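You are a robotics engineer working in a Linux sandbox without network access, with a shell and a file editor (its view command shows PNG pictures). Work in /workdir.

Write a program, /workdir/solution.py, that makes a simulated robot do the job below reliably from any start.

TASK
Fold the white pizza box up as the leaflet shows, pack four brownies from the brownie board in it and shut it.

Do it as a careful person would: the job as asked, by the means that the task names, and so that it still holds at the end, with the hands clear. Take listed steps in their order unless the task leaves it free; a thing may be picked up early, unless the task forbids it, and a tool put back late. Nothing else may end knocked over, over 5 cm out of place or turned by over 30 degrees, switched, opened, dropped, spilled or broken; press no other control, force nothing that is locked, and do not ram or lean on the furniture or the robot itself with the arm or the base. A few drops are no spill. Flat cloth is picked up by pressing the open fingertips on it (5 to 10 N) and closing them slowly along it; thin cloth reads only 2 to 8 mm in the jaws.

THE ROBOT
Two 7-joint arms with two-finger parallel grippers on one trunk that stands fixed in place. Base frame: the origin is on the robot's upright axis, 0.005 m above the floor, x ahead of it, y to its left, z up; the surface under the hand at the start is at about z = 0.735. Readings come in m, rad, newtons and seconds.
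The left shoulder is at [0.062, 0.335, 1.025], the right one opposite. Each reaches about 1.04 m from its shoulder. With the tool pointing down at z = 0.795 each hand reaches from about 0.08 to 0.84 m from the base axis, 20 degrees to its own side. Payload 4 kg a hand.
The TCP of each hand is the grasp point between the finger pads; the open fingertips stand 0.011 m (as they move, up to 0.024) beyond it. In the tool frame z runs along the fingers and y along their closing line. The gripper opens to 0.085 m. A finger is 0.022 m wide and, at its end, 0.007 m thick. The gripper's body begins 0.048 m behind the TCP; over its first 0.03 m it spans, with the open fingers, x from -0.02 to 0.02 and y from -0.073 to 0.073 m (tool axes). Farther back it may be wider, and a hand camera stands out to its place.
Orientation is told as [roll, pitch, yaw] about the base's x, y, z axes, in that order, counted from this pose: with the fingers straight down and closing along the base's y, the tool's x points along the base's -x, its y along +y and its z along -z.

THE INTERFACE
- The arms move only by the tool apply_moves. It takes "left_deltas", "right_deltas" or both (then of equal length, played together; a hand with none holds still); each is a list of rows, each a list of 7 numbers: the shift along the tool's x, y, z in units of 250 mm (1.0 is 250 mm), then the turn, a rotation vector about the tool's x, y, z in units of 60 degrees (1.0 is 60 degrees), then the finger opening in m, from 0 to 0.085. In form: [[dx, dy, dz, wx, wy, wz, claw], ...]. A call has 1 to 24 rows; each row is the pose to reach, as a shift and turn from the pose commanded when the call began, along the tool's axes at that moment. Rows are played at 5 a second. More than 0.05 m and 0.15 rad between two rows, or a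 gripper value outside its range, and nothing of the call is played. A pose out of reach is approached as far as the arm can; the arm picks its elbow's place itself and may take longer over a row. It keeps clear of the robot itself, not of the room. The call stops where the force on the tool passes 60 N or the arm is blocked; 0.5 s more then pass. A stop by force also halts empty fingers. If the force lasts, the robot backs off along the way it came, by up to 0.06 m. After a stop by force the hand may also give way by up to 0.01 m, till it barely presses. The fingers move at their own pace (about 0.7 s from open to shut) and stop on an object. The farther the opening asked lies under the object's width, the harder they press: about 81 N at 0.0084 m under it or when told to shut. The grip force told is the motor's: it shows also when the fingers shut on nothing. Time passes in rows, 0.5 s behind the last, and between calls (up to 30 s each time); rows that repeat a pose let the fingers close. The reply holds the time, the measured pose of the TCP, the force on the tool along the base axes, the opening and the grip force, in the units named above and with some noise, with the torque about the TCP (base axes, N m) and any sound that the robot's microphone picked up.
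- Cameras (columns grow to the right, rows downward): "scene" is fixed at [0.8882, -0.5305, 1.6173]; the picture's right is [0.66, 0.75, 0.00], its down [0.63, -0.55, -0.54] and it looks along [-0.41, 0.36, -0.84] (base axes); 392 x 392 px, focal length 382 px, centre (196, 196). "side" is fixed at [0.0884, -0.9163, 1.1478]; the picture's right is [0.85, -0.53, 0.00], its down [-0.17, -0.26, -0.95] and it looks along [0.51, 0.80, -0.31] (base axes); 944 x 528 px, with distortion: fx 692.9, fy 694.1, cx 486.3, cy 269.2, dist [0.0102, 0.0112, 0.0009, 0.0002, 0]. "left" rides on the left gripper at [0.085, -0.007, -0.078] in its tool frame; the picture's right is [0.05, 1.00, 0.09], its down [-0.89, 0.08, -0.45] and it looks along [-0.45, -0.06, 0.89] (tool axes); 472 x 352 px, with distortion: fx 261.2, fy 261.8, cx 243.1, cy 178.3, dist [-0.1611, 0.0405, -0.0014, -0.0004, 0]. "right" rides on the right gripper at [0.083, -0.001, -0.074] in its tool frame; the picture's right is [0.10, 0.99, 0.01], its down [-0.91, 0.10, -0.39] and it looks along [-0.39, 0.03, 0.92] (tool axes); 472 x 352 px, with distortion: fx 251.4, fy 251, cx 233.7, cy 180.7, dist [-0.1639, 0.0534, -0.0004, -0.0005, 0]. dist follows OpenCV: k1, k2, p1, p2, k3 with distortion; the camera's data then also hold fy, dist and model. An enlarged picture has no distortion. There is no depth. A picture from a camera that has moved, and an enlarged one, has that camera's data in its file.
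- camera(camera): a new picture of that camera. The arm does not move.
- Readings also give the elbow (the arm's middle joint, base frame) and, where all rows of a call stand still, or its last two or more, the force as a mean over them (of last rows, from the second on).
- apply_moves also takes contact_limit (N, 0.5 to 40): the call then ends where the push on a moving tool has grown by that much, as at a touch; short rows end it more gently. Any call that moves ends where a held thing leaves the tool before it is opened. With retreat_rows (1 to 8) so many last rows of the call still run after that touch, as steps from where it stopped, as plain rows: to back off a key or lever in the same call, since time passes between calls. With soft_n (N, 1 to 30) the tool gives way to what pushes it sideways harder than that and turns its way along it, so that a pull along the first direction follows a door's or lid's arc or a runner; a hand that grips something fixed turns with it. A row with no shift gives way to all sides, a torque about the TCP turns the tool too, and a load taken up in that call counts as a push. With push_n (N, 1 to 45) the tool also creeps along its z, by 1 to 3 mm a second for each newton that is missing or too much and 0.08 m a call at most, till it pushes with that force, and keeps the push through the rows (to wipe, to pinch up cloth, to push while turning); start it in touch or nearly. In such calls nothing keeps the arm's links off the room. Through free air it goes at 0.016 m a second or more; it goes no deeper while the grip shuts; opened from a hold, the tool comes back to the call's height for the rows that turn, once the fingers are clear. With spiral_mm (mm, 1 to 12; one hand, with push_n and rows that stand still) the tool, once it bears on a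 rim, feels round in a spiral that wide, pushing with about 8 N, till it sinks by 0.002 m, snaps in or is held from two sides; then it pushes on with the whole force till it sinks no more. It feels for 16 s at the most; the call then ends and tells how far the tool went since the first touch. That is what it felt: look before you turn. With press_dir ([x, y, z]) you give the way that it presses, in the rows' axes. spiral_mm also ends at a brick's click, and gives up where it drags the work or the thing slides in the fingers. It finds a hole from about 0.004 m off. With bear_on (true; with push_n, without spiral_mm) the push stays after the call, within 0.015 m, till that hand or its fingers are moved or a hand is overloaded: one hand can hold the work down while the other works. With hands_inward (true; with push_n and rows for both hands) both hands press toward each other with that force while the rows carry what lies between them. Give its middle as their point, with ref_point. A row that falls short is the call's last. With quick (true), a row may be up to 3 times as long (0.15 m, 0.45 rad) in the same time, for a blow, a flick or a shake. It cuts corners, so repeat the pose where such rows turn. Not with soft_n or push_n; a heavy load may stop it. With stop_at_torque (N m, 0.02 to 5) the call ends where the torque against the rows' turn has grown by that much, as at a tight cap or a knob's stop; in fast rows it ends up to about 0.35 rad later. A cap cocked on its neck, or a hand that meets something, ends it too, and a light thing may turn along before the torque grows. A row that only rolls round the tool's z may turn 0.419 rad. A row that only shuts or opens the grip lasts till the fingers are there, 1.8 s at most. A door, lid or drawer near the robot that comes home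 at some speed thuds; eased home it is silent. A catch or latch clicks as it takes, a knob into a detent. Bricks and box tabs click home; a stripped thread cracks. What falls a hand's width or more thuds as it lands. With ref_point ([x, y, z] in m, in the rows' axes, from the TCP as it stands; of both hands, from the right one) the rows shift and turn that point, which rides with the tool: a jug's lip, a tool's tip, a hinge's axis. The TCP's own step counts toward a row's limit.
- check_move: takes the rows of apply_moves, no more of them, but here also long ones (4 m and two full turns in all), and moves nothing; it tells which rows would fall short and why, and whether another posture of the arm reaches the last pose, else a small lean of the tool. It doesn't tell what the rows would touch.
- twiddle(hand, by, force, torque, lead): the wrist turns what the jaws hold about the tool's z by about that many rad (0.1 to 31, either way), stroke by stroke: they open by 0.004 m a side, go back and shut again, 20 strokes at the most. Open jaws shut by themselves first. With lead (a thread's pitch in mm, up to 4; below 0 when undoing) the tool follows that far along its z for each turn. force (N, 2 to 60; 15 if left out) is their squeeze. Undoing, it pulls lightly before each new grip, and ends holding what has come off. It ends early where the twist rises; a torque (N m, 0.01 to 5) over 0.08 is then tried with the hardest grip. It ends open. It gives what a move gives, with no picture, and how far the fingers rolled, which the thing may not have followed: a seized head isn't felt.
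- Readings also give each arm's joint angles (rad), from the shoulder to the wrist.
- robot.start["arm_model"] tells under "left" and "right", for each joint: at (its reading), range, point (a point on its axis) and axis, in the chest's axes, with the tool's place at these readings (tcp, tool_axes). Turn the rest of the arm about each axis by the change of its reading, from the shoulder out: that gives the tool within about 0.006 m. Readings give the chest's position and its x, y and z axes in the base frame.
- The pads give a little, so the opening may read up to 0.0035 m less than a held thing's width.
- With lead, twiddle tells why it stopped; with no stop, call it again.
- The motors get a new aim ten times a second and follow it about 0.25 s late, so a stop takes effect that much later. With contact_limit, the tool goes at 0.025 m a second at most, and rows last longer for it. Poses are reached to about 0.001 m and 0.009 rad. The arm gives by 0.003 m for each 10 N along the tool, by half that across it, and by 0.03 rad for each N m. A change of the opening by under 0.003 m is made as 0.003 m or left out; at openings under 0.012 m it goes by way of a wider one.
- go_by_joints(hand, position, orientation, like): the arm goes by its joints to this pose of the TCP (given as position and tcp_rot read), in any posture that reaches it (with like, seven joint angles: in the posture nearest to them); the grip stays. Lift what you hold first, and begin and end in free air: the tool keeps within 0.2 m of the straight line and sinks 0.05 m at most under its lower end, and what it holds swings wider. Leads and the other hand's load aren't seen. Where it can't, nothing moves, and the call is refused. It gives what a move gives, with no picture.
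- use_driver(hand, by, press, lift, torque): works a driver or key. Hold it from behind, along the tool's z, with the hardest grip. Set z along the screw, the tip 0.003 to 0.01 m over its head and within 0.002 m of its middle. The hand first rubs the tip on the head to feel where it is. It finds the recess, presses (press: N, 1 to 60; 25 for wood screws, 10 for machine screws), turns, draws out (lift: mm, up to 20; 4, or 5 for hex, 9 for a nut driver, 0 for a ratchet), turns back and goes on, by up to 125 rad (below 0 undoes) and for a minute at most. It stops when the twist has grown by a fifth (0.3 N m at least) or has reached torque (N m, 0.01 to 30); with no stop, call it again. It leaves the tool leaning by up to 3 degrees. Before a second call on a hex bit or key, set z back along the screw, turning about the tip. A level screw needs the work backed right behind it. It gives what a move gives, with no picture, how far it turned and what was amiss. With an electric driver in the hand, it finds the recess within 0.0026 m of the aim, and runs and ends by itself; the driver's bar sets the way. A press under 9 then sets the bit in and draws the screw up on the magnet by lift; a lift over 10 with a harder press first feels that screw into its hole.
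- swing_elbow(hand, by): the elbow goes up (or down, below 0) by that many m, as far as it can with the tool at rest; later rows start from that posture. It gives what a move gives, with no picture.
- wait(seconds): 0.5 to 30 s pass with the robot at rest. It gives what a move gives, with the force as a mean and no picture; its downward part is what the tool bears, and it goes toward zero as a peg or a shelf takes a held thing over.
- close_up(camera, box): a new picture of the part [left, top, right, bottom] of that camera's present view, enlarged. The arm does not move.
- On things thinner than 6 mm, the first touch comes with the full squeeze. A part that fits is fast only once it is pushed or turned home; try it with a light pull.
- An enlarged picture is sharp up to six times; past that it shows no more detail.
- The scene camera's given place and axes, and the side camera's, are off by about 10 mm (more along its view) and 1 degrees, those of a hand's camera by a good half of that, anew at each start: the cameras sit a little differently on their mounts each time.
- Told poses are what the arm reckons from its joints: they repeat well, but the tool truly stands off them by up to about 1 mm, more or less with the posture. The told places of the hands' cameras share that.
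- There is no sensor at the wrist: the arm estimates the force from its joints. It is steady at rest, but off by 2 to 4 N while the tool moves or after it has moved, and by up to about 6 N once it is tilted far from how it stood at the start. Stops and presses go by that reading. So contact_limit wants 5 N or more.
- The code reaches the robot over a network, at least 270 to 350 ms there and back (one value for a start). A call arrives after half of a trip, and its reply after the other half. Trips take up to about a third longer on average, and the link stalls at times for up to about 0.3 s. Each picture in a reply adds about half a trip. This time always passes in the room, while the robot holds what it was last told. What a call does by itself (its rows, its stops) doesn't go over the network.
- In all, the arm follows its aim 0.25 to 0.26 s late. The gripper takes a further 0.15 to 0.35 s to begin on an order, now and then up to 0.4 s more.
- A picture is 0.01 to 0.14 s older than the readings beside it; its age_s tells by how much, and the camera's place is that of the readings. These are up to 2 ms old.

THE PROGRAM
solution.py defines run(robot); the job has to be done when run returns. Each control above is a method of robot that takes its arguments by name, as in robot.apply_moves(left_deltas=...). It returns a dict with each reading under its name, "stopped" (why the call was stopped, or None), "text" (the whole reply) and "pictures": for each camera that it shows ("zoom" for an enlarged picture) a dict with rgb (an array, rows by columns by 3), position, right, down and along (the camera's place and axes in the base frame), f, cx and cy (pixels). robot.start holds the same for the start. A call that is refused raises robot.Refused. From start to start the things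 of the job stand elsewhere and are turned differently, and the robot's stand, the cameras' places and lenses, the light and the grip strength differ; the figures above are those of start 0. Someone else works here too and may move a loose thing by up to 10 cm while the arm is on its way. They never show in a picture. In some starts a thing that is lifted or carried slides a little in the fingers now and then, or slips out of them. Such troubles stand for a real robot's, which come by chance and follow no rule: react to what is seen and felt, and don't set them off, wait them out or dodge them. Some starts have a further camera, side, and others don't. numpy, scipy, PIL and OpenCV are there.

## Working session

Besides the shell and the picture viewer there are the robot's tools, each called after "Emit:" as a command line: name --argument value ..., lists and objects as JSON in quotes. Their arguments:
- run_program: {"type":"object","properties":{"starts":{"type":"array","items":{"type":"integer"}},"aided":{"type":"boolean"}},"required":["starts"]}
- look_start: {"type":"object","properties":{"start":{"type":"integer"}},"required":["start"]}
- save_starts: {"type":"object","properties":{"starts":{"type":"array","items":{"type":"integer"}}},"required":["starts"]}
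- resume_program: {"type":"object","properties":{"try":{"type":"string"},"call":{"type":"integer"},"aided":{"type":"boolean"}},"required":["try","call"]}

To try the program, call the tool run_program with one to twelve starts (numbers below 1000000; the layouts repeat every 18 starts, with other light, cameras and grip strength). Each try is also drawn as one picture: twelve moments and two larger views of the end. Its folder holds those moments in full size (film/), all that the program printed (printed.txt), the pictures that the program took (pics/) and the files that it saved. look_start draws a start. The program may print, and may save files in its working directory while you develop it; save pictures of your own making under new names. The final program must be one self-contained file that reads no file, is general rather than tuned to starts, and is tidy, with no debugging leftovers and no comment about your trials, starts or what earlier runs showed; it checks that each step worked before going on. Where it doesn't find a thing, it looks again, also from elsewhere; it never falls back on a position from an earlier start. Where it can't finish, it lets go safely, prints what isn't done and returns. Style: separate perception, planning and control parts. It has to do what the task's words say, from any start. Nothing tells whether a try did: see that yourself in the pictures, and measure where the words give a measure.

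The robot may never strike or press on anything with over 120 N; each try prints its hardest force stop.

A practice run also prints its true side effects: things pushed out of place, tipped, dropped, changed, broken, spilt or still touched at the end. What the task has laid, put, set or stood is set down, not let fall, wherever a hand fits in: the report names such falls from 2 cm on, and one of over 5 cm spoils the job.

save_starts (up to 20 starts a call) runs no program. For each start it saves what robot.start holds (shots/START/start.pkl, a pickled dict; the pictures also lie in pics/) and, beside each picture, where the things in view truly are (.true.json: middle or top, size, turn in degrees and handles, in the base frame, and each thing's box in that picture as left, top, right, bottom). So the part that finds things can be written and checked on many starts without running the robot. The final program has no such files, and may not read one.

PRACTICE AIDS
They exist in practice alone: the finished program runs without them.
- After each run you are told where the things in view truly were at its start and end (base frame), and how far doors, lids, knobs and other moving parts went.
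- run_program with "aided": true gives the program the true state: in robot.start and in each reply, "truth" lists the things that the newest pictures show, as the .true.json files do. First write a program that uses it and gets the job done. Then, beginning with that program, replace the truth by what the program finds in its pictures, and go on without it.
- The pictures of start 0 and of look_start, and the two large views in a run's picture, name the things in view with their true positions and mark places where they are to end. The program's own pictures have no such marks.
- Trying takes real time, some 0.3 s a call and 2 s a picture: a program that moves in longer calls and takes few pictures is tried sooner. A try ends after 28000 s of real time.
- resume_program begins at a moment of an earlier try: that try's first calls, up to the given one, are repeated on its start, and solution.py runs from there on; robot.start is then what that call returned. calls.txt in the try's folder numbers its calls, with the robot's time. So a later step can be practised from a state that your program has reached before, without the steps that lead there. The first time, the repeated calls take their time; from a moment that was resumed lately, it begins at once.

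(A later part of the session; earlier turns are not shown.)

```bash
cd /workdir && wc -l dev/src/* && cat dev/build.sh && cat dev/src/4_job.py
```

```text
  172 dev/src/0_geometry.py
  287 dev/src/1_perception.py
  184 dev/src/1b_things.py
  122 dev/src/2a_planning.py
  286 dev/src/2b_folds.py
  139 dev/src/2c_places.py
  127 dev/src/3_control.py
  369 dev/src/4_job.py
 1686 total
#!/bin/bash
cd /workdir; cat $(ls dev/src/*.py | LC_ALL=C sort) "$@" > solution.py; python3 -m py_compile solution.py; rm -rf __pycache__

# -------------------------------------------------------------------------- the job

HOLDING_FORCE = 36.0
SEARCH_AREA = ((250, -300), (800, 500))


class Job:
    def __init__(self, robot):
        self.arms = Arms(robot)
        self.box = self.table = None
        self.views = []
        self.marks = dict(FLAT_PARTS)
        self.headroom = {"left": 110, "right": 110}
        self.survey_shifts = itertools.cycle([(0, 0, 0), (-30, -90, 30), (30, 60, 30)])
        self.brownie_sizes = []

    # Looking

    def survey(self):
        """Finds the blank, corrects the cameras' mounts by it and maps the table."""
        arms, views, shift = self.arms, [], next(self.survey_shifts)
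        for hand in HANDS:
            arms.mounts[hand][:] = 0
            arms.unwind(hand, survey_poses(hand, shift)[1])
        for left, right in zip(*(survey_poses(hand, shift) for hand in HANDS)):
            arms.travel(left=left, right=right)
            views += [arms.look(hand) for hand in HANDS]
        rough, _ = search_shape(views, FLAT_BLANK, *SEARCH_AREA, 740, range(-180, 180, 3))
        self.box, agreement = fit_shape(views, FLAT_BLANK, rough, (20, 12, 6, 3), 10, True)
        if agreement < 0.4:
            raise Failure("the flat box isn't found")
        for hand in HANDS:
            for height, swing, lean in ((170, 80, 0), (260, 0, 25), (170, -80, 0)):
                arms.travel(**{hand: hover_pose(hand, self.box.at((0, 40, 0)), height, swing, lean),
                               OTHER[hand]: rest_pose(OTHER[hand])})
                views.append(arms.look(hand))
        self.box, agreement = fit_shape(views, FLAT_BLANK, self.box, (12, 6, 3), 10, True)
        if agreement < 0.75:
            raise Failure("the pictures of the flat box don't agree")
        self.feel_table()
        table = Table(views, self.box)
        table.board = find_board(views[2:6], table)
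        self.table = table
        self.locate()

    def feel_table(self):
        pose = self.box.hand(0, 0, CARD, -60 - self.box.yaw)
        self.approach(left=pose, right=rest_pose("right"))
        self.arms.press("left", pose, 14)
        self.box = self.box.sub(0, 0, self.box.local(self.arms.pose("left").tips)[2] - CARD + PAD_GIVE)

    def locate(self):
        """Finds the box anew by the edges that are still where the blank has them, or by its rim."""
        shape = edges(*self.marks.values())
        most_turn, middle = (180, 70) if "lid" in self.marks else (42, 45)
        for height in (230, 280, 250, 230):
            self.approach(**lookout_poses(self.box.at((0, middle, 0)), height))
            self.views = [self.arms.look(hand) for hand in HANDS]
            place, self.agreement = fit_shape(self.views, shape, self.box, (12, 6, 3))
            if self.agreement > 0.55:
                self.box = place
                return
            x, y, z = self.box.origin
            rough, _ = search_shape(self.views, shape, (x - 150, y - 150), (x + 150, y + 150), z,
                                    self.box.yaw + np.arange(-most_turn, most_turn + 1, 3))
            place, agreement = fit_shape(self.views, shape, rough, (12, 6, 3))
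            if agreement > 0.4:
                self.box = place
        raise Failure("the box isn't found again")

    def box_in_place(self):
        self.glance = share_seen([self.arms.look(hand) for hand in HANDS], edges(*self.marks.values()), self.box, 4)
        return self.glance > 0.3

    # Common moves

    def clear(self, *hands):
        for hand in hands:
            self.arms.rise(hand, self.box.origin[2] + self.headroom[hand])

    def approach(self, **goals):
        """Brings hands over these poses, high enough to pass over the box."""
        self.clear(*goals)
        heights = {hand: self.box.local(goal.tips)[2] for hand, goal in goals.items()}
        self.arms.travel(**{hand: goal.shifted(UP * max(self.headroom[hand] - heights[hand], 0))
                            for hand, goal in goals.items()})

    def get_ready(self, work):
        holding = pressing_pose(self.box, *best_stance(self.table, self.box, work))
        self.approach(**{work.hand: work.parts[0](self.box)[0].poses[0], OTHER[work.hand]: holding})
        return holding

    def begin(self, work):
        """One hand holds the box down, the other is ready over its first pose."""
        holding = self.get_ready(work)
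        if not self.box_in_place():
            self.locate()
            holding = self.get_ready(work)
        self.arms.press(OTHER[work.hand], holding, HOLDING_FORCE)

    def do(self, work, pinches=()):
        """Does a work and looks at the box. The parts numbered in `pinches` have to end with card in the fingers."""
        self.begin(work)
        for number, part in enumerate(work.parts):
            self.arms.play(work.hand, part(self.box))
            if number in pinches:
                self.expect_width(work.hand, CARD)
        self.clear(work.hand)
        self.locate()

    def pinches(self, hand, width):
        return -1.7 < self.arms.pose(hand).opening - width < 2.5

    def expect_width(self, hand, width):
        if not self.pinches(hand, width):
            raise Failure("the card isn't between the fingers as it should be")

    def slide(self, grips, outline, goal):
        grip, places = sliding_way(self.table, grips, outline, self.box, goal)
        hand = grip.hand
        self.approach(**{hand: grip.pose(self.box, 26), OTHER[hand]: rest_pose(OTHER[hand])})
        self.arms.move(**{hand: [grip.pose(self.box, 26)]})
        self.arms.move(**{hand: [grip.pose(self.box)] * 4})
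        self.expect_width(hand, grip.thickness)
        self.arms.move(20, **{hand: [grip.pose(place, height=19) for place in places] + [grip.pose(goal)]})
        self.arms.move(**{hand: [grip.pose(goal, 26)] * 4})
        self.box = goal
        self.locate()
        if apart(self.box, goal) > 25:
            raise Failure("the box hasn't come along")

    def let_go(self):
        """Opens the fingers a little and lifts both hands off the work, the one that holds it down last."""
        for hand in sorted(HANDS, key=lambda hand: self.arms.force(hand)[2]):
            pose = self.arms.pose(hand)
            self.arms.move(**{hand: [pose.opened(min(pose.opening + 14, 85) if pose.opening > 1 else 0)] * 3})
            if self.box is not None:
                self.clear(hand)

    def attempt(self, step, *details, tries=4):
        """Does a step, and does it again from a fresh look if it fails."""
        for _ in range(tries - 1):
            try:
                return step(*details)
            except Failure as failure:
                print("Trying again: %s." % failure)
                self.let_go()
                if self.table is not None:
                    self.locate()
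        return step(*details)

    # The leaflet's steps

    def find_things(self):
        self.attempt(self.survey)

    def raise_side(self, sides):
        """Raises the handiest of these side walls, and leaves only that one in the list."""
        side, work = best_side(self.table, self.box, sides)
        sides[:] = [side]
        self.marks.pop(side, None)
        self.do(work)
        if side_angle(self.views, self.box, side) < 65:
            raise Failure("a side wall doesn't stand")
        return side

    def raise_sides(self):
        first = self.attempt(self.raise_side, list(BOTH))
        works = [side_work(-first, near_hand(-first), 90), ears_work(-1), ears_work(1), FRONT_WORK]
        goal = best_place(self.table, works, BLANK_OUTLINE, range(-115, -70, 10))
        self.attempt(self.slide, side_grips(first), BLANK_OUTLINE, goal)
        self.attempt(self.raise_side, [-first])

    def fold_ears_of(self, side):
        self.do(ears_work(side))
        self.note = [round(float(ear_contrast(self.views, self.box, side, end)), 2) for end in BOTH]
        if min(ear_contrast(self.views, self.box, side, end) for end in BOTH) < 0.18:
            raise Failure("an ear isn't folded in")

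    def fold_ears(self):
        for side in BOTH:
            self.attempt(self.fold_ears_of, side)

    def see_front(self):
        self.approach(right=front_frame(self.box).hand(85, 0, 110, -90))
        self.note = front_angles(self.views + [self.arms.look("right")], self.box)
        return self.note

    def lift_front(self):
        self.do(FRONT_WORK._replace(parts=[front_lift_strokes]))
        wall, bend = self.see_front()
        if on_inner_wall(wall, bend, INNER_WALL)[1] < 28 or bend < wall - 20:
            raise Failure("the front's creases aren't broken")

    def roll_front(self):
        rolling = partial(front_roll_strokes, start=self.see_front())
        self.begin(FRONT_WORK._replace(parts=[rolling]))
        self.arms.play("right", rolling(self.box))
        for _ in range(3):
            if self.arms.pose("right").opening > 3 * CARD + 2:
                self.arms.play("right", front_rock_strokes(self.box, self.box.local(self.arms.pose("right").tips)[2]))
        self.expect_width("right", 3 * CARD)
        self.arms.play("right", front_slot_strokes(self.box))

    def front_stands(self):
        self.note = share_seen(self.views, FRONT_RIM, self.box, 5)
        return self.note > 0.75

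    def lock_front(self):
        if self.front_stands():
            self.begin(FRONT_WORK._replace(parts=[front_click_strokes]))
        else:
            self.arms.heard = ""
            self.roll_front()
        for stroke in front_click_strokes(self.box):
            if self.arms.heard.count("click") < 2:
                self.arms.play("right", [stroke])
        self.clear("right")
        self.locate()
        self.front_stands()
        if "click" not in self.arms.heard:
            raise Failure("the tabs haven't clicked in")

    def fold_front(self):
        del self.marks["front"]
        self.attempt(self.lift_front)
        self.attempt(self.lock_front)
        self.marks.update(TRAY_PARTS)

    def raise_lid(self):
        works = [LID_WORK, wing_work(-1), wing_work(1), FLAP_WORK, PACKING_WORK, SHUTTING_WORK]
        goal = best_place(self.table, works, TRAY_OUTLINE, range(-40, 25, 10))
        self.attempt(self.slide, TRAY_GRIPS, TRAY_OUTLINE, goal)
        del self.marks["lid"]
        self.headroom["left"] = 225
        self.attempt(self.do, LID_WORK, [0])

    def fold_lid_flaps(self):
        for side in BOTH:
            self.attempt(self.do, wing_work(side), [0])
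        self.attempt(self.do, FLAP_WORK, [0])

    # The brownies

    def look_down_on(self, spot):
        self.approach(right=overhead_pose(spot), left=rest_pose("left"))
        return self.arms.look("right")

    def see_tray(self):
        self.locate()
        return TrayView(self.look_down_on(self.box.origin), self.box)

    def seek_brownies(self, wanted, astray):
        """The brownies to choose from. If the board is short of them, those astray in the box or round it go first."""
        board = self.table.board.place.origin
        between = (board + self.box.origin) / 2
        for spot in (board, between, between + (100, 0, 0), between - (100, 0, 0), board - (0, 120, 0)):
            found = loose_brownies(self.look_down_on(spot), self.table, self.box)
            self.brownie_sizes += [brownie.size for brownie in found]
            if astray and len(found) < wanted:
                return astray
            if found:
                return found
        raise Failure("no brownie is found")

    def close_in(self, brownie):
        """Hovers right over a brownie and gives its place as seen from there."""
        hover = brownie_pose(brownie.place, BROWNIE_HEIGHT + 12, 85)
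        self.approach(right=hover)
        self.arms.move(20, right=[hover])
        view = self.arms.look("right")
        seen = fit_block([view], brownie.place.origin, BROWNIE_HEIGHT, BROWNIE_SIZES, 14)
        place = Frame(seen.place.origin, brownie.place.yaw + wrap(seen.place.yaw - brownie.place.yaw, 90))
        quarters = [darkness(view, place.sub(11 * x, 11 * y), 7) for x in BOTH for y in BOTH]
        self.note = (brownie, Block(place, seen.size), min(quarters))
        if min(quarters) < 0.14 or apart(place, brownie.place, 25) > 10:
            raise Failure("the brownie isn't where it was")
        self.brownie_sizes.append(seen.size)
        return place

    def take(self, place, size):
        """Closes the fingers in small steps till they hold the soft brownie, and gives their opening."""
        self.arms.move(right=[brownie_pose(place, BROWNIE_HEIGHT + 8, size + 15)] * 3)
        self.arms.move(12, right=[brownie_pose(place, 0, size + 15)])
        for squeeze in (-8.6, -2.4, 0.8, 4.0, 7.2, 10.4):
            self.arms.move(right=[brownie_pose(place, 0, size - squeeze)] * 2)
            if squeeze > 3 and self.arms.grip("right") > (2.5 if squeeze > 6 else 4.0):
                self.arms.wait(0.5)
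                if self.arms.grip("right") > 2.2:
                    break
        return size - squeeze

    def expect_held(self, place, height):
        self.note = darkness(self.arms.look("right"), place.sub(0, 0, height))
        if self.note < 0.2:
            raise Failure("the brownie isn't in the fingers")

    def pack_one(self, brownie, berth):
        place = self.close_in(brownie)
        size = np.median(self.brownie_sizes) + 2.5
        opening = self.take(place, size)
        height = self.box.origin[2] + CARRYING_HEIGHT - place.origin[2]
        self.arms.move(10, right=[brownie_pose(place, height, opening)])
        self.expect_held(place, height)
        self.arms.move(25, right=carrying_way(self.arms.commanded["right"], self.box, berth))
        self.expect_held(self.box.sub(*berth), CARRYING_HEIGHT)
        self.arms.play("right", laying_strokes(self.box, berth, opening))
        self.arms.move(right=[self.arms.commanded["right"].opened(size + 6)] * 3)
        self.clear("right")

    def pack(self):
        empty = tray = self.see_tray()
        for _ in range(15):
            free = [berth for berth in BERTHS if not tray.holds(berth, empty)]
            if not free:
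                return
            packed = [Block(self.box.sub(*berth, CARD), np.mean(BROWNIE_SIZES)) for berth in BERTHS if berth not in free]
            astray = [brownie for brownie in tray.brownies(empty)
                      if all(beyond_block(other, brownie.place.origin) > 12 for other in packed)]
            try:
                self.pack_one(best_grasp(self.table, self.seek_brownies(len(free), astray), packed), free[0])
            except Failure as failure:
                print("Trying again: %s." % failure)
                self.let_go()
            tray = self.see_tray()
        raise Failure("not all four brownies are in the box")

    # The lid

    def is_shut(self):
        """An open lid hides the back rim from in front, and one that is ajar the front rim from behind."""
        self.note = [share_seen(self.views, BACK_RIM, self.box, 5)]
        if self.note[0] < 0.6:
            return False
        self.arms.travel(left=self.box.hand(0, 70, 150, 90, 85, 15, 90), right=rest_pose("right"))
        self.note.append(share_seen([self.arms.look("left")], FRONT_RIM, self.box, 5))
        return self.note[1] > 0.6

    def lay_lid(self):
        turns = shutting_turns(self.box)
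        self.approach(**{hand: stroke.poses[0] for hand, stroke in turns[:2]})
        for hand, stroke in turns:
            self.arms.play(hand, [stroke])
        self.arms.move(left=[self.box.hand(0, 110, 35, 0)])
        self.locate()
        if not self.is_shut():
            raise Failure("the lid isn't shut")

    def shut(self):
        self.attempt(self.lay_lid, tries=2)
        self.approach(**{hand: rest_pose(hand) for hand in HANDS})


def run(robot):
    job = Job(robot)
    steps = [("finding the box and the brownies", job.find_things), ("raising the side walls", job.raise_sides),
             ("folding the ears in", job.fold_ears), ("locking the front wall", job.fold_front),
             ("raising the lid", job.raise_lid), ("folding the lid's flaps", job.fold_lid_flaps),
             ("packing the brownies", job.pack), ("shutting the box", job.shut)]
    try:
        while steps:
            steps[0][1]()
            del steps[0]
        print("The box is folded, packed and shut.")
    except (Failure, robot.Refused) as failure:
        print("Stopped: %s. Not done: %s." % (failure, ", ".join(name for name, _ in steps)))
        with contextlib.suppress(Failure, robot.Refused):
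            job.let_go()
```

```bash
cd /workdir && cat dev/src/3_control.py && cat dev/dbg.py dev/run_a.py
```

```text
# -------------------------------------------------------------------------- control

ELBOW_UP = [0, 0.5, 0, 1.6, 0, 1, 0]


class Arms:
    """Moves the hands through poses in the base frame, and takes pictures."""

    def __init__(self, robot):
        self.robot, self.reply = robot, robot.start
        self.commanded = {hand: self.pose(hand) for hand in HANDS}
        self.wanted = dict(self.commanded)
        self.mounts = {name: np.zeros(6) for name in ("scene",) + HANDS}
        self.heard = ""

    def pose(self, hand):
        axes = Rotation.from_euler("xyz", self.reply[hand + "_tcp_rot"]).as_matrix() @ TOOL_DOWN
        opening = float(np.clip(self.reply[hand + "_width"] * 1000, 0, 85))
        return Pose(np.array(self.reply[hand + "_position"]) * 1000, axes, opening)

    def force(self, hand):
        return np.array(self.reply[hand + "_ft_force"])

    def grip(self, hand):
        return self.reply[hand + "_grip_force"]

    def look(self, camera):
        picture = self.robot.camera(camera=camera)["pictures"][camera]
        return View(camera, picture, self.mounts[camera], {hand: self.pose(hand) for hand in HANDS})

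    def wait(self, seconds):
        self.reply = self.robot.wait(seconds=seconds)

    def rows(self, hand, poses):
        start = self.commanded[hand]
        return [[*((pose.tcp - start.tcp) @ start.axes / 250),
                 *(Rotation.from_matrix(start.axes.T @ pose.axes).as_rotvec() / np.radians(60)),
                 float(pose.opening) / 1000] for pose in poses]

    def move(self, step=40, touch=None, **ways):
        """Leads the hands through their poses, `step` at most in a row.

        With `touch`, ends at a push of that many newtons and tells whether there was one.
        """
        paths = {hand: divided(self.commanded[hand], way, step) for hand, way in ways.items()}
        options = {"contact_limit": touch} if touch else {}
        for _ in range(max(map(len, paths.values())) + 8):
            for hand in HANDS:
                if hand not in paths and self.wanted[hand] is not self.commanded[hand]:
                    paths[hand] = [self.wanted[hand]]
            paths = {hand: divided(self.commanded[hand], path, 45) for hand, path in paths.items()}
            count = max(map(len, paths.values()))
            paths = {hand: path + path[-1:] * (count - len(path)) for hand, path in paths.items()}
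            played = self.send({hand: path[:24] for hand, path in paths.items()}, options)
            if self.reply["stopped"] and "left the tool" not in self.reply["text"]:
                self.wanted.update({hand: self.commanded[hand] for hand in (ways if touch else HANDS)})
                if touch:
                    return True
                raise Failure("an arm was stopped: %s" % self.reply["stopped"])
            if played == count:
                return False
            paths = {hand: path[played:] for hand, path in paths.items()}
        raise Failure("an arm keeps stopping")

    def send(self, paths, options):
        """Plays one call, keeps track of the commanded poses and tells how many rows are behind."""
        self.reply = self.robot.apply_moves(
            **{hand + "_deltas": self.rows(hand, path) for hand, path in paths.items()}, **options)
        self.heard += self.reply.get("heard") or ""
        stop = re.search(r"stopped in row (\d+)", self.reply["text"])
        shortfalls = re.findall(r"(left|right) hand out of reach.*?row (\d+)", self.reply["text"])
        played = min([len(path) for path in paths.values()] + [int(row) for _, row in shortfalls])
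        for hand, path in paths.items():
            self.commanded[hand] = self.wanted[hand] = path[played - 1]
        if stop or self.reply["stopped"]:
            self.commanded = {hand: self.pose(hand).opened(self.wanted[hand].opening) for hand in HANDS}
            return (int(stop.group(1)) if stop else played) - 1
        for hand, _ in shortfalls:
            aim = self.wanted[hand]
            self.commanded[hand] = self.wanted[hand] = self.pose(hand).opened(aim.opening)
            if len(divided(self.commanded[hand], [aim], 15, 0.2)) > 1:
                raise Failure("the %s hand can't reach its place" % hand)
        return played

    def play(self, hand, strokes):
        for stroke in strokes:
            self.move(stroke.step, **{hand: stroke.poses})
            if stroke.dwell:
                self.wait(stroke.dwell)

    def travel(self, **goals):
        """Through free air, the wrists turning the way round that their joints allow."""
        self.move(**{hand: free_way(hand, self.commanded[hand], goal) for hand, goal in goals.items()})

    def rise(self, hand, level):
        """Eases any push, then goes straight up till the fingertips are at this level."""
        pose = self.commanded[hand]._replace(tcp=self.pose(hand).tcp)
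        if pose.tips[2] < level - 3:
            self.move(25, **{hand: [pose, pose, pose.shifted(UP * (level - pose.tips[2]))]})

    def press(self, hand, pose, force):
        """Pushes straight down on what lies under the fingertips in this pose."""
        self.move(**{hand: [pose.shifted(6 * UP)]})
        unloaded = self.force(hand)
        missing = 0.6 * force * UP
        for _ in range(4):
            pose = pose.shifted(-arm_give(hand, pose) @ missing)
            self.move(5, **{hand: [pose]})
            missing = force * UP - (self.force(hand) - unloaded)
            if np.linalg.norm(missing) < 3.5:
                break
        if missing[2] > 0.6 * force:
            raise Failure("the %s hand finds nothing to press on" % hand)

    def unwind(self, hand, goal):
        """Goes to a pose in free air with the elbow up and the wrist in the middle of its range."""
        try:
            self.reply = self.robot.go_by_joints(
                hand=hand, position=list(goal.tcp / 1000), like=ELBOW_UP,
                orientation=list(Rotation.from_matrix(goal.axes @ TOOL_DOWN).as_euler("xyz")))
        except self.robot.Refused:
            self.travel(**{hand: goal})
            return
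        reached = self.pose(hand) if self.reply["stopped"] else goal
        self.commanded[hand] = self.wanted[hand] = reached.opened(self.wanted[hand].opening)



import pickle,sys,traceback
np.set_printoptions(suppress=True,precision=1,linewidth=200)
def things(r):
    t=r.get('truth') or []
    return t['things'] if isinstance(t,dict) else t
SEEN={}; SHOTS=[]; JOB=[None]; TRUE={}; NCALL=[0]
def log(*a):
    with open('log.txt','a') as f: print(*a,file=f)
def ang(r):
    o=[]
    for t in things(r):
        k=''.join(w[0] for w in t['name'][16:].split()).upper()
        if 'now' in t and abs(t['now']-SEEN.get(k,0))>=2.5: o.append(k+'=%d'%t['now']); SEEN[k]=t['now']
        if t['name']=='white pizza box': TRUE['box']=Frame(np.array(t['centre'])*1000-[0,0,1.5],t['yaw']); TRUE['tilt']=t['tilt']
    return ' '.join(sorted(o))
def err():
    j=JOB[0]
    if j.box is None or 'box' not in TRUE: return ''
    return 'e(%.1f %.1f %.1f %.1f)'%(*j.box.local(TRUE['box'].origin),wrap(TRUE['box'].yaw-j.box.yaw))+(' tilt%d'%TRUE['tilt'] if TRUE['tilt']>1 else '')
def _look(self,camera):
    r=self.robot.camera(camera=camera); picture=r['pictures'][camera]
    hands={h:self.pose(h) for h in HANDS}
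    f=sys._getframe(1); names=[]
    while f and len(names)<8: names.append(f.f_code.co_name); f=f.f_back
    pickle.dump(dict(name=camera,picture=picture,hands={h:tuple(p) for h,p in hands.items()},truth=things(r),mount=self.mounts[camera].copy(),time=self.reply['time'],who=names,marks=list(JOB[0].marks),box=getattr(JOB[0],'box',None) and (JOB[0].box.origin,JOB[0].box.yaw)),open('v%03d.pkl'%len(SHOTS),'wb'))
    SHOTS.append(1); self.reply=dict(self.reply,truth=r.get('truth'))
    return View(camera,picture,self.mounts[camera],hands)
Arms.look=_look
class Counted:
    def __init__(s,r): s.r=r; s.start=r.start; s.Refused=r.Refused
    def __getattr__(s,n):
        def call(**k):
            NCALL[0]+=1; r=getattr(s.r,n)(**k)
            notes=[l[:170] for l in r['text'].split('\n') if any(w in l for w in('stopped in','out of reach','leant'))]
            if notes or r.get('heard'): log('  ! c%d'%NCALL[0],*notes,r.get('heard') or '')
            return r
        return call
def traced(cls,name,extra=lambda s,*a,**k:''):
    f=getattr(cls,name)
    def g(s,*a,**k):
        try: return f(s,*a,**k)
        finally:
            A=JOB[0].arms; x=ang(A.reply)
            try: log('c%d t%d v%d %s'%(NCALL[0],A.reply['time'],len(SHOTS),name),extra(s,*a,**k),err(),x)
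            except Exception as e: log('c%d'%NCALL[0],name,'?',e)
    setattr(cls,name,g)
def ints(v): return ','.join('%d'%round(x) for x in v)
place=lambda s,*a,**k:ints([*s.box.origin,s.box.yaw])
BR=[]
def brownies():
    b=[t for t in things(JOB[0].arms.reply) if t['name']=='brownie']
    return b
def berr(k):
    b=brownies()
    if not b: return '?'
    t=min(b,key=lambda t:np.linalg.norm(np.array(t['centre'])*1000-k.place.origin))
    return '(%s y%d s%.1f/%d t%d)'%(ints(k.place.local(np.array(t['centre'])*1000)),wrap(t['yaw']-k.place.yaw,90),k.size,t['size'][0]*1000,t.get('tilt',0))
traced(Job,'survey',place); traced(Job,'slide',place)
traced(Job,'locate',lambda s,*a,**k:'%.2f'%s.agreement)
traced(Job,'begin',lambda s,w:ints(s.arms.force(OTHER[w.hand]))+' gl%.2f'%s.glance)
for n in ('fold_ears_of','see_front','front_stands','is_shut'): traced(Job,n,lambda s,*a:np.round(s.note,2).tolist())
traced(Job,'close_in',lambda s,*a:berr(s.note[0])+berr(s.note[1])+' d%.2f'%s.note[2:])
traced(Job,'take',lambda s,p,z:'sq%.1f f%.1f '%(z-s.arms.pose('right').opening,s.arms.grip('right'))+berr(Block(p,z)))
traced(Job,'expect_held',lambda s,p,h:'d%.2f f%.1f '%(s.note,s.arms.grip('right'))+berr(Block(p.sub(0,0,h),0)))
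traced(Arms,'play',lambda s,h,*a:'%s w%.1f g%d'%(h[0],s.pose(h).opening,s.grip(h)))
_print=print
def print(*a,**k):
    _print(*a,**k)
    if 'file' not in k: log('PRINT c%d'%NCALL[0],*a)
def front(j,hand='right'):
    A=j.arms; d={}
    for t in things(A.reply):
        k=''.join(w[0] for w in t['name'][16:].split()).upper()
        if 'now' in t: d[k]=t['now']
    ang(A.reply); f=front_frame(j.box); p=A.pose(hand)
    e=[f.local(p.tips+s*p.axes[:,1]*p.opening/2) for s in BOTH]; e.sort(key=lambda v:v[0])
    return 'c%d in(%.0f %.0f) out(%.0f %.0f) F(%s) g%d FW%s WT%s IW%s E%s %s'%(NCALL[0],e[0][0],e[0][2],e[1][0],e[1][2],ints((A.force(hand)@f.axes)[::2]),A.grip(hand),*[round(d.get(k,-99)) for k in ('FW','WT','IW','RFE')],err())
def each(j,strokes):
    for s in strokes:
        j.arms.move(s.step,right=s.poses); _print(front(j))

_init=Job.__init__
def init(s,r): _init(s,r); JOB[0]=s
Job.__init__=init
_run=run
def run(robot):
    try: _run(Counted(robot))
    except Exception as e:
        print('CRASH',e); log(traceback.format_exc()[-900:])
    log('END',' '.join('%s=%d'%kv for kv in sorted(SEEN.items())))
```

```bash
cd /workdir && cat dev/src/0_geometry.py dev/src/2a_planning.py dev/src/2c_places.py
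```

```text
"""Fold the pizza box as the leaflet shows, pack four brownies in it and shut it.

Lengths are in mm and angles in degrees. The box's frame lies on the table under the
middle of its floor, with y toward the lid, x toward the right side wall and z up.
"""
import contextlib
import copy
import itertools
import re
from collections import namedtuple
from functools import partial

import cv2
import numpy as np
from scipy import ndimage
from scipy.optimize import least_squares
from scipy.spatial.distance import cdist
from scipy.spatial.transform import Rotation

# ------------------------------------------------------------------------- geometry

HANDS = ("left", "right")
OTHER = {"left": "right", "right": "left"}
BOTH = (-1, 1)
TOOL_DOWN = np.diag([-1.0, 1.0, -1.0])
UP = np.array([0.0, 0.0, 1.0])


def cosd(angle):
    return np.cos(np.radians(angle))


def sind(angle):
    return np.sin(np.radians(angle))


def wrap(angle, period=360):
    return (angle + period / 2) % period - period / 2


def heading(vector):
    return np.degrees(np.arctan2(vector[..., 1], vector[..., 0]))


def turn(axis, angle):
    """Matrix of a turn about the axis "x", "y" or "z"."""
    i, j = {"x": (1, 2), "y": (2, 0), "z": (0, 1)}[axis]
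    matrix = np.eye(3)
    matrix[i, i] = matrix[j, j] = cosd(angle)
    matrix[j, i] = sind(angle)
    matrix[i, j] = -matrix[j, i]
    return matrix


def tip_reach(opening):
    """How far the fingertips stand beyond the TCP at this opening."""
    return np.sqrt(57.15 ** 2 - (opening / 2 - 4.9) ** 2) - 32.5


class Pose(namedtuple("Pose", "tcp axes opening")):
    """Place, axes and finger opening of a hand."""

    @property
    def tips(self):
        return self.tcp + self.axes[:, 2] * tip_reach(self.opening)

    def shifted(self, by):
        return self._replace(tcp=self.tcp + by)

    def opened(self, opening):
        return self._replace(opening=opening)

    def spheres(self, body=True):
        """Middles and radii of spheres that cover the fingers, and the rest of the hand."""
        half, tip = self.opening / 2, tip_reach(self.opening)
        finger = [(half + 5, tip - 8, 14), (half + 8, tip - 28, 16), (half + 20, tip - 52, 24), (48, -66, 27)]
        local = [(0, side * y, z, r) for y, z, r in finger for side in (-1, 1)]
        if body:
            local += [(0, 0, -z, 52) for z in range(95, 330, 45)] + [(85, 0, -78, 32), (55, 0, -140, 48)]
        local = np.array(local, float)
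        return self.tcp + local[:, :3] @ self.axes.T, local[:, 3]


class Frame:
    """An origin and axes in the base frame."""

    def __init__(self, origin=(0, 0, 0), yaw=0.0, axes=None):
        self.origin = np.array(origin, float)
        self.axes = turn("z", yaw) if axes is None else axes

    @property
    def yaw(self):
        return heading(self.axes[:, 0])

    def at(self, points):
        return self.origin + np.asarray(points, float) @ self.axes.T

    def local(self, points):
        return (np.asarray(points, float) - self.origin) @ self.axes

    def sub(self, x, y, z=0.0, yaw=0.0, axes=None):
        return Frame(self.at((x, y, z)), axes=self.axes @ (turn("z", yaw) if axes is None else axes))

    def hand(self, x, y, z, camera, opening=0.0, lean=0.0, toward=0.0, pad=None):
        """Pose with the fingertips at x, y, z and the hand's camera on the heading `camera`.

        The wrist leans by `lean` to the heading `toward`. With `pad`, the point is the
        pad's edge of the finger on that heading instead of the middle between the fingers.
        """
        axes = self.axes @ turn("z", toward) @ turn("y", lean) @ turn("z", camera - toward + 180) @ TOOL_DOWN
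        offset = np.array([0.0, 0.0, tip_reach(opening)])
        if pad is not None:
            offset[1] = np.sign(axes[:, 1] @ self.axes @ (cosd(pad), sind(pad), 0)) * opening / 2
        return Pose(self.at((x, y, z)) - axes @ offset, axes, opening)


def apart(one, other, radius=150):
    """How far two places of one thing differ, with their turn counted at this radius."""
    shift = np.linalg.norm((one.origin - other.origin)[:2])
    return shift + radius * np.radians(abs(wrap(one.yaw - other.yaw)))


class Failure(Exception):
    """A step could not be done."""


# The blank: creases and panels.
CARD = 3.0
SIDE_X, END_Y, EAR_Y, WING_X = 86.5, 76.5, 73.2, 81.7
SIDE, WALL, INNER_WALL, LID, FLAP = 43.5, 43.0, 47.5, 141.8, 35.7
RIM = 45.0

# Cut edges of the blank's right half, from the front to the back.
FRONT_CUT = [(0, -167.8), (29, -167.8), (31, -170.7), (63, -170.7), (65, -167.8), (81, -167.8), (84, -130)]
SIDE_CUT = [(90, -129.4), (118, -129.4), (128, -109), (128, -75), (130, -74),
            (130, 74), (128, 75), (128, 104), (118, 124.2), (95, 124.2)]
LID_CUT = [(95, 131), (100.5, 135.6), (117.2, 163.6), (117.2, 243), (83, 256.8), (83, 263),
           (77.5, 263), (65.7, 298.2), (0, 298.2)]


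def front_frame(box):
    """On the front wall's crease, with x pointing outward."""
    return box.sub(0, -END_Y, yaw=-90)


def on_inner_wall(wall, bend, along, back=1.5):
    """A point on the inner wall's back, with the front wall at one angle and the inner wall bent by another."""
    angle = wall + bend
    return (WALL * cosd(wall) + along * cosd(angle) + back * sind(angle),
            1.5 + WALL * sind(wall) + along * sind(angle) - back * cosd(angle))


def lid_frame(box, wall, slope):
    """On the lid's crease, with z up the lid and y out of its back; both angles count from lying flat."""
    return box.sub(0, END_Y + WALL * cosd(wall), 1.5 + WALL * sind(wall), axes=turn("x", slope - 90))


def mirrored_outline(corners):
    half = np.array([(x, y, 0) for x, y in corners], float)
    half = np.vstack([np.linspace(a, b, int(np.linalg.norm(b - a) // 20) + 2)[1:] for a, b in zip(half, half[1:])])
    return np.vstack([half, half[::-1] * (-1, 1, 1)])


BLANK_OUTLINE = mirrored_outline(FRONT_CUT + SIDE_CUT + LID_CUT)
TRAY_OUTLINE = mirrored_outline([(0, -79), (90, -79), (90, 120)] + LID_CUT)


# The other things, with the range of their sides.
BROWNIE_HEIGHT, BROWNIE_SIZES = 26.0, (41, 54)
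BOARD_HEIGHT, BOARD_SIZES = 12.0, (176, 226)
STAND_HEIGHT = 280.0
PAD_GIVE = 0.5

# ------------------------------------------------------------------------- planning

Stroke = namedtuple("Stroke", "poses step dwell", defaults=(40, 0))
SHOULDER = {"left": np.array([60.0, 335.0, 1025.0]), "right": np.array([60.0, -335.0, 1025.0])}
UPPER_ARM, FOREARM, WRIST = 421.0, 314.0, 310.0


def divided(start, poses, step, most_turn=0.14):
    """The way through the poses, cut into rows."""
    rows = []
    for pose in poses:
        rotation = Rotation.from_matrix(start.axes.T @ pose.axes).as_rotvec()
        shift = pose.tcp - start.tcp
        count = int(np.ceil(max(np.linalg.norm(shift) / step, np.linalg.norm(rotation) / most_turn, 0.5) - 1e-6))
        rows += [Pose(start.tcp + shift * k / count,
                      start.axes @ Rotation.from_rotvec(rotation * k / count).as_matrix(), pose.opening)
                 for k in range(1, count)] + [pose]
        start = pose
    return rows


def lean_and_roll(hand, pose):
    """The hand's lean as a rotation vector, and its camera's heading, counted round from the arm's."""
    axis = np.cross(UP, -pose.axes[:, 2])
    lean = axis / max(np.linalg.norm(axis), 1e-9) * np.arccos(np.clip(-pose.axes[2, 2], -1, 1))
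    camera = heading(Rotation.from_rotvec(-lean).apply(pose.axes[:, 0]))
    arm = heading(pose.tcp - WRIST * pose.axes[:, 2] - SHOULDER[hand])
    return lean, arm + wrap(camera - arm)


def free_way(hand, start, goal):
    """Poses on the straight line to the goal, on which the camera never faces its shoulder."""
    (lean0, roll0), (lean1, roll1) = lean_and_roll(hand, start), lean_and_roll(hand, goal)
    count = int(abs(roll1 - roll0) // 60) + 1
    return [Pose(start.tcp + (goal.tcp - start.tcp) * t,
                 Rotation.from_rotvec(lean0 + (lean1 - lean0) * t).as_matrix()
                 @ turn("z", roll0 + (roll1 - roll0) * t + 180) @ TOOL_DOWN, goal.opening)
            for t in np.arange(1, count) / count] + [goal]


def elbows(hand, wrists):
    """Where the elbow stands for these wrist places, if it is as high as it can be."""
    line = wrists - SHOULDER[hand]
    length = np.linalg.norm(line, axis=-1, keepdims=True)
    way = line / length
    along = np.clip((length ** 2 + UPPER_ARM ** 2 - FOREARM ** 2) / (2 * length), -UPPER_ARM, UPPER_ARM)
    across = UP - way * way[..., 2:]
    across /= np.linalg.norm(across, axis=-1, keepdims=True)
    return SHOULDER[hand] + along * way + np.sqrt(UPPER_ARM ** 2 - along ** 2) * across


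def reach_margin(hand, poses, shifts=np.zeros(3)):
    """How much reach is left at the worst of the poses, for each shift of them; a degree counts 2 mm."""
    fingers, camera = (np.array([pose.axes[:, k] for pose in poses]) for k in (2, 0))
    wrists = np.array([pose.tcp for pose in poses]) - WRIST * fingers + np.asarray(shifts)[..., None, :]
    length = np.linalg.norm(wrists - SHOULDER[hand], axis=-1)
    forearm = wrists - elbows(hand, wrists)
    forearm /= np.linalg.norm(forearm, axis=-1, keepdims=True)
    bend = np.degrees(np.arccos(np.clip((forearm * fingers).sum(axis=-1), -1, 1)))
    roll = np.degrees(np.arctan2((forearm * np.cross(fingers, camera)).sum(axis=-1), (forearm * camera).sum(axis=-1)))
    roll_left = 172 - np.abs(roll) + 3 * np.maximum(25 - bend, 0)
    return np.min([733 - length, length - 250, 3 * (116 - bend), 2 * roll_left], axis=(0, -1))


def arm_give(hand, pose):
    """How the arm yields to a force, in mm for each newton: pushed up, it also swings outward."""
    line = pose.tips - SHOULDER[hand]
    reach, axes = np.linalg.norm(line[:2]), turn("z", heading(line))
    swing = np.clip((reach - 190) / 1200, 0.06, 0.27)
    return axes @ np.array([[0.6, 0, swing], [0, 0.6, 0], [swing, 0, 0.14 + reach / 1170]]) @ axes.T


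def arm_spheres(hand, pose):
    wrist = pose.tcp - WRIST * pose.axes[:, 2]
    elbow = elbows(hand, wrist)
    links = np.vstack([np.linspace(SHOULDER[hand], elbow, 8), np.linspace(elbow, wrist, 7)])
    middles, radii = pose.spheres()
    return np.vstack([middles, links]), np.concatenate([radii, np.full(len(links), 52)])


def arm_gaps(hand, poses, other_poses):
    """The room between one arm in all these poses and the other arm in each of its own."""
    middles, radii = (np.concatenate(part) for part in zip(*(arm_spheres(hand, pose) for pose in poses)))
    others = [arm_spheres(OTHER[hand], pose) for pose in other_poses]
    return [(cdist(middles, other) - radii[:, None] - other_radii).min() + 30 for other, other_radii in others]


def poses_of(strokes):
    return [pose for stroke in strokes for pose in stroke.poses]


def survey_poses(hand, shift):
    side, y = (1, 300) if hand == "left" else (-1, -200)
    room = Frame(shift)
    return [room.hand(560, y, 1150, 0, 85, 45, 180), room.hand(480, y, 1060, 0, 85, 10, 180),
            room.hand(460, y, 1060, side * 85, 85)]


def rest_pose(hand):
    return Frame().hand(480, 400 if hand == "left" else -250, 1020, -60 if hand == "left" else 60, 85)


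def lookout_poses(spot, height):
    """Both hands over a spot, their cameras facing each other."""
    middle = Frame((np.clip(spot[0], 420, 640), np.clip(spot[1], 40, 250), spot[2]), -90)
    return {hand: middle.hand(side * 125, 0, height, outward(-side), 85, 15, outward(side))
            for hand, side in zip(HANDS, BOTH)}


def overhead_pose(spot):
    """The right hand's camera looks straight down on this spot."""
    return Frame(spot, -15).hand(0, -40, 235, 90, 85, 22, -90)


def hover_pose(hand, spot, height, swing=0.0, lean=0.0):
    """Over a spot or as near as the arm gets at ease, the camera swung out of the arm's line."""
    line = (spot - SHOULDER[hand]) * (1, 1, 0)
    length = np.linalg.norm(line)
    x, y, _ = SHOULDER[hand] + line * np.clip(length, 400 + 330 * sind(lean), 620 + 330 * sind(lean)) / length
    return Frame((x, y, spot[2]), heading(line) + swing).hand(0, 0, height, 0, 85, lean, 180)



# Where the box has to lie for the folds, and how the other hand holds it down.

Work = namedtuple("Work", "hand parts stances")


def stances(spots, headings, leans=(25,)):
    return [(x, y, toward + roll, lean, toward)
            for (x, y), toward, lean, roll in itertools.product(spots, headings, leans, (0, 180))]


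def side_stances(side):
    return stances([(-side * 40, 0)], outward(-side) + np.array([0, -30, 30, -60, 60]))


def near_hand(side):
    return "right" if side > 0 else "left"


def side_work(side, hand, camera):
    return Work(hand, [partial(side_strokes, side=side, camera=camera)], side_stances(side))


def ears_work(side):
    parts = [partial(ear_strokes, side=side, end=end) for end in BOTH] + [partial(upright_strokes, side=side)]
    return Work(near_hand(side), parts, side_stances(side))


def wing_work(side):
    parts = (wing_grasp_strokes, wing_turn_strokes, wing_flatten_strokes, wing_release_strokes)
    return Work("left", [partial(part, side=side) for part in parts], TRAY_STANCES)


TRAY_STANCES = stances([(0, -25)], (-90, -120, -60), (20,)) + stances([(25, 0)], (0, -30), (20,))
FRONT_WORK = Work("right", [front_lift_strokes, front_roll_strokes],
                  stances([(0, 45), (-20, 38)], (135, 155)))
LID_WORK = Work("left", [lid_lift_strokes, back_wall_strokes], TRAY_STANCES)
FLAP_WORK = Work("left", [flap_grasp_strokes, flap_turn_strokes], TRAY_STANCES)
SHUTTING_WORK = Work("right", [lambda box: [stroke for hand, stroke in shutting_turns(box) if hand == "right"]], [])
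PACKING_WORK = Work("right", [partial(laying_strokes, berth=berth, opening=40) for berth in BERTHS], [])


def margin(table, hand, poses, shifts=np.zeros(3)):
    """What is left of reach, of room round the hand and of table under low fingers, for each shift."""
    middles, radii = (np.concatenate(part) for part in zip(*(pose.spheres() for pose in poses)))
    middles = middles + np.asarray(shifts)[..., None, :]
    aloft = 10 * np.maximum(middles[..., 2] - table.chart.height - 15, 0)
    room = np.minimum(table.clearance(middles) - radii + 10, 2 * table.from_edge(middles) + aloft)
    return np.minimum(reach_margin(hand, poses, shifts), room.min(axis=-1))


def work_margins(table, box, work, shifts=np.zeros(3)):
    """Margins of the working hand, and of the holding hand in each of its stances."""
    poses = poses_of([stroke for part in work.parts for stroke in part(box)])[::2]
    holding = [pressing_pose(box, *stance) for stance in work.stances]
    gaps = arm_gaps(work.hand, poses, holding)
    return margin(table, work.hand, poses, shifts), np.array(
        [np.minimum(margin(table, OTHER[work.hand], [pose], shifts), gap) for pose, gap in zip(holding, gaps)])


def work_margin(table, box, work, shifts=np.zeros(3)):
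    working, holding = work_margins(table, box, work, shifts)
    return np.minimum(working, holding.max(axis=0)) if work.stances else working


def best_stance(table, box, work):
    return work.stances[np.minimum(work_margins(table, box, work)[1], 35).argmax()]


def best_side(table, box, sides):
    """The side wall to raise next, and the work that does it with the most room."""
    options = [(side, side_work(side, hand, camera)) for side in sides
               for hand in (near_hand(side), near_hand(-side)) for camera in (90, -90)]
    return max(options, key=lambda option: min(work_margin(table, box, option[1]), 35))


def best_place(table, works, outline, yaws):
    """The place for the box that leaves these works the most room."""
    middle = np.array([480, 160, table.chart.height])
    shifts = np.array([(x, y, 0) for x in range(-90, 140, 10) for y in range(-140, 150, 10)])
    floor = np.array([(x * SIDE_X, y * END_Y, 0) for x in BOTH for y in BOTH])
    best = (np.inf, None)
    for yaw in yaws:
        box = Frame(middle, yaw)
        card, corners = (box.at(points) + shifts[:, None] for points in (outline, floor))
        margins = [work_margin(table, box, work, shifts) for work in works]
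        margins += [2 * table.clearance(card).min(axis=1) - 20, table.from_edge(card).min(axis=1) + 50,
                    2 * table.from_edge(corners).min(axis=1) + 10]
        strain = np.exp(-np.clip(margins, -300, 100) / 12).sum(axis=0)
        if strain.min() < best[0]:
            best = (strain.min(), Frame(middle + shifts[strain.argmin()], yaw))
    return best[1]


def sliding_way(table, grips, outline, start, goal):
    """The grip and the places by which the box is slid to open ground, turned there and slid to the goal."""
    pivot = (outline.min(axis=0) + outline.max(axis=0)) / 2
    first, last = start.at(pivot), goal.at(pivot)
    yaws = start.yaw + wrap(goal.yaw - start.yaw) * np.clip(np.arange(-4, 13) / 8, 0, 1)
    best = (np.inf, None)
    for x, y in itertools.product(range(-120, 121, 30), range(-60, 181, 30)):
        via = (first + last) / 2 + (x, y, 0)
        middles = np.vstack([np.linspace(first, via, 5), [via] * 7, np.linspace(via, last, 5)])
        places = [Frame(middle, yaw).sub(*-pivot) for middle, yaw in zip(middles, yaws)]
        card = np.array([place.at(outline) for place in places])
        room = np.concatenate([table.clearance(card).min(axis=1), table.from_edge(card).min(axis=1) + 25])
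        cost = np.exp(-room / 10).sum() + np.linalg.norm(np.diff(middles, axis=0), axis=1).sum() / 500
        for grip in grips:
            strain = cost + 10 * np.exp(-margin(table, grip.hand, [grip.pose(place) for place in places]) / 15)
            if strain < best[0]:
                best = (strain, (grip, places))
    return best[1]


class WallGrip(namedtuple("WallGrip", "hand x y camera thickness")):
    """A hold on a standing wall, by which the box is slid."""

    def pose(self, box, play=-2, height=18):
        return box.hand(self.x, self.y, height, self.camera, self.thickness + play)


def side_grips(side):
    return [WallGrip(hand, side * SIDE_X, 0, camera, CARD) for hand in HANDS for camera in (90, -90)]


TRAY_GRIPS = [WallGrip("right", 0, 3.5 - END_Y, camera, 3 * CARD) for camera in (180, 0)]


def best_grasp(table, brownies, others):
    """The brownie to take next, its place turned so that the fingers have most room on its x."""
    def merit(brownie):
        fingers = brownie.place.at([(x * (brownie.size / 2 + 12), y, 0) for x in BOTH for y in (-10, 0, 10)])
        room = min([20] + [beyond_block(other, fingers).min() for other in brownies + others
                           if np.linalg.norm(other.place.origin - brownie.place.origin) > 10])
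        poses = [brownie_pose(brownie.place, height, 70) for height in (45, 70)]
        return min(room, margin(table, "right", poses)) - abs(wrap(brownie.place.yaw + 20)) / 30

    return max((Block(place.sub(0, 0, yaw=by), size) for place, size in brownies for by in range(0, 360, 90)), key=merit)
```

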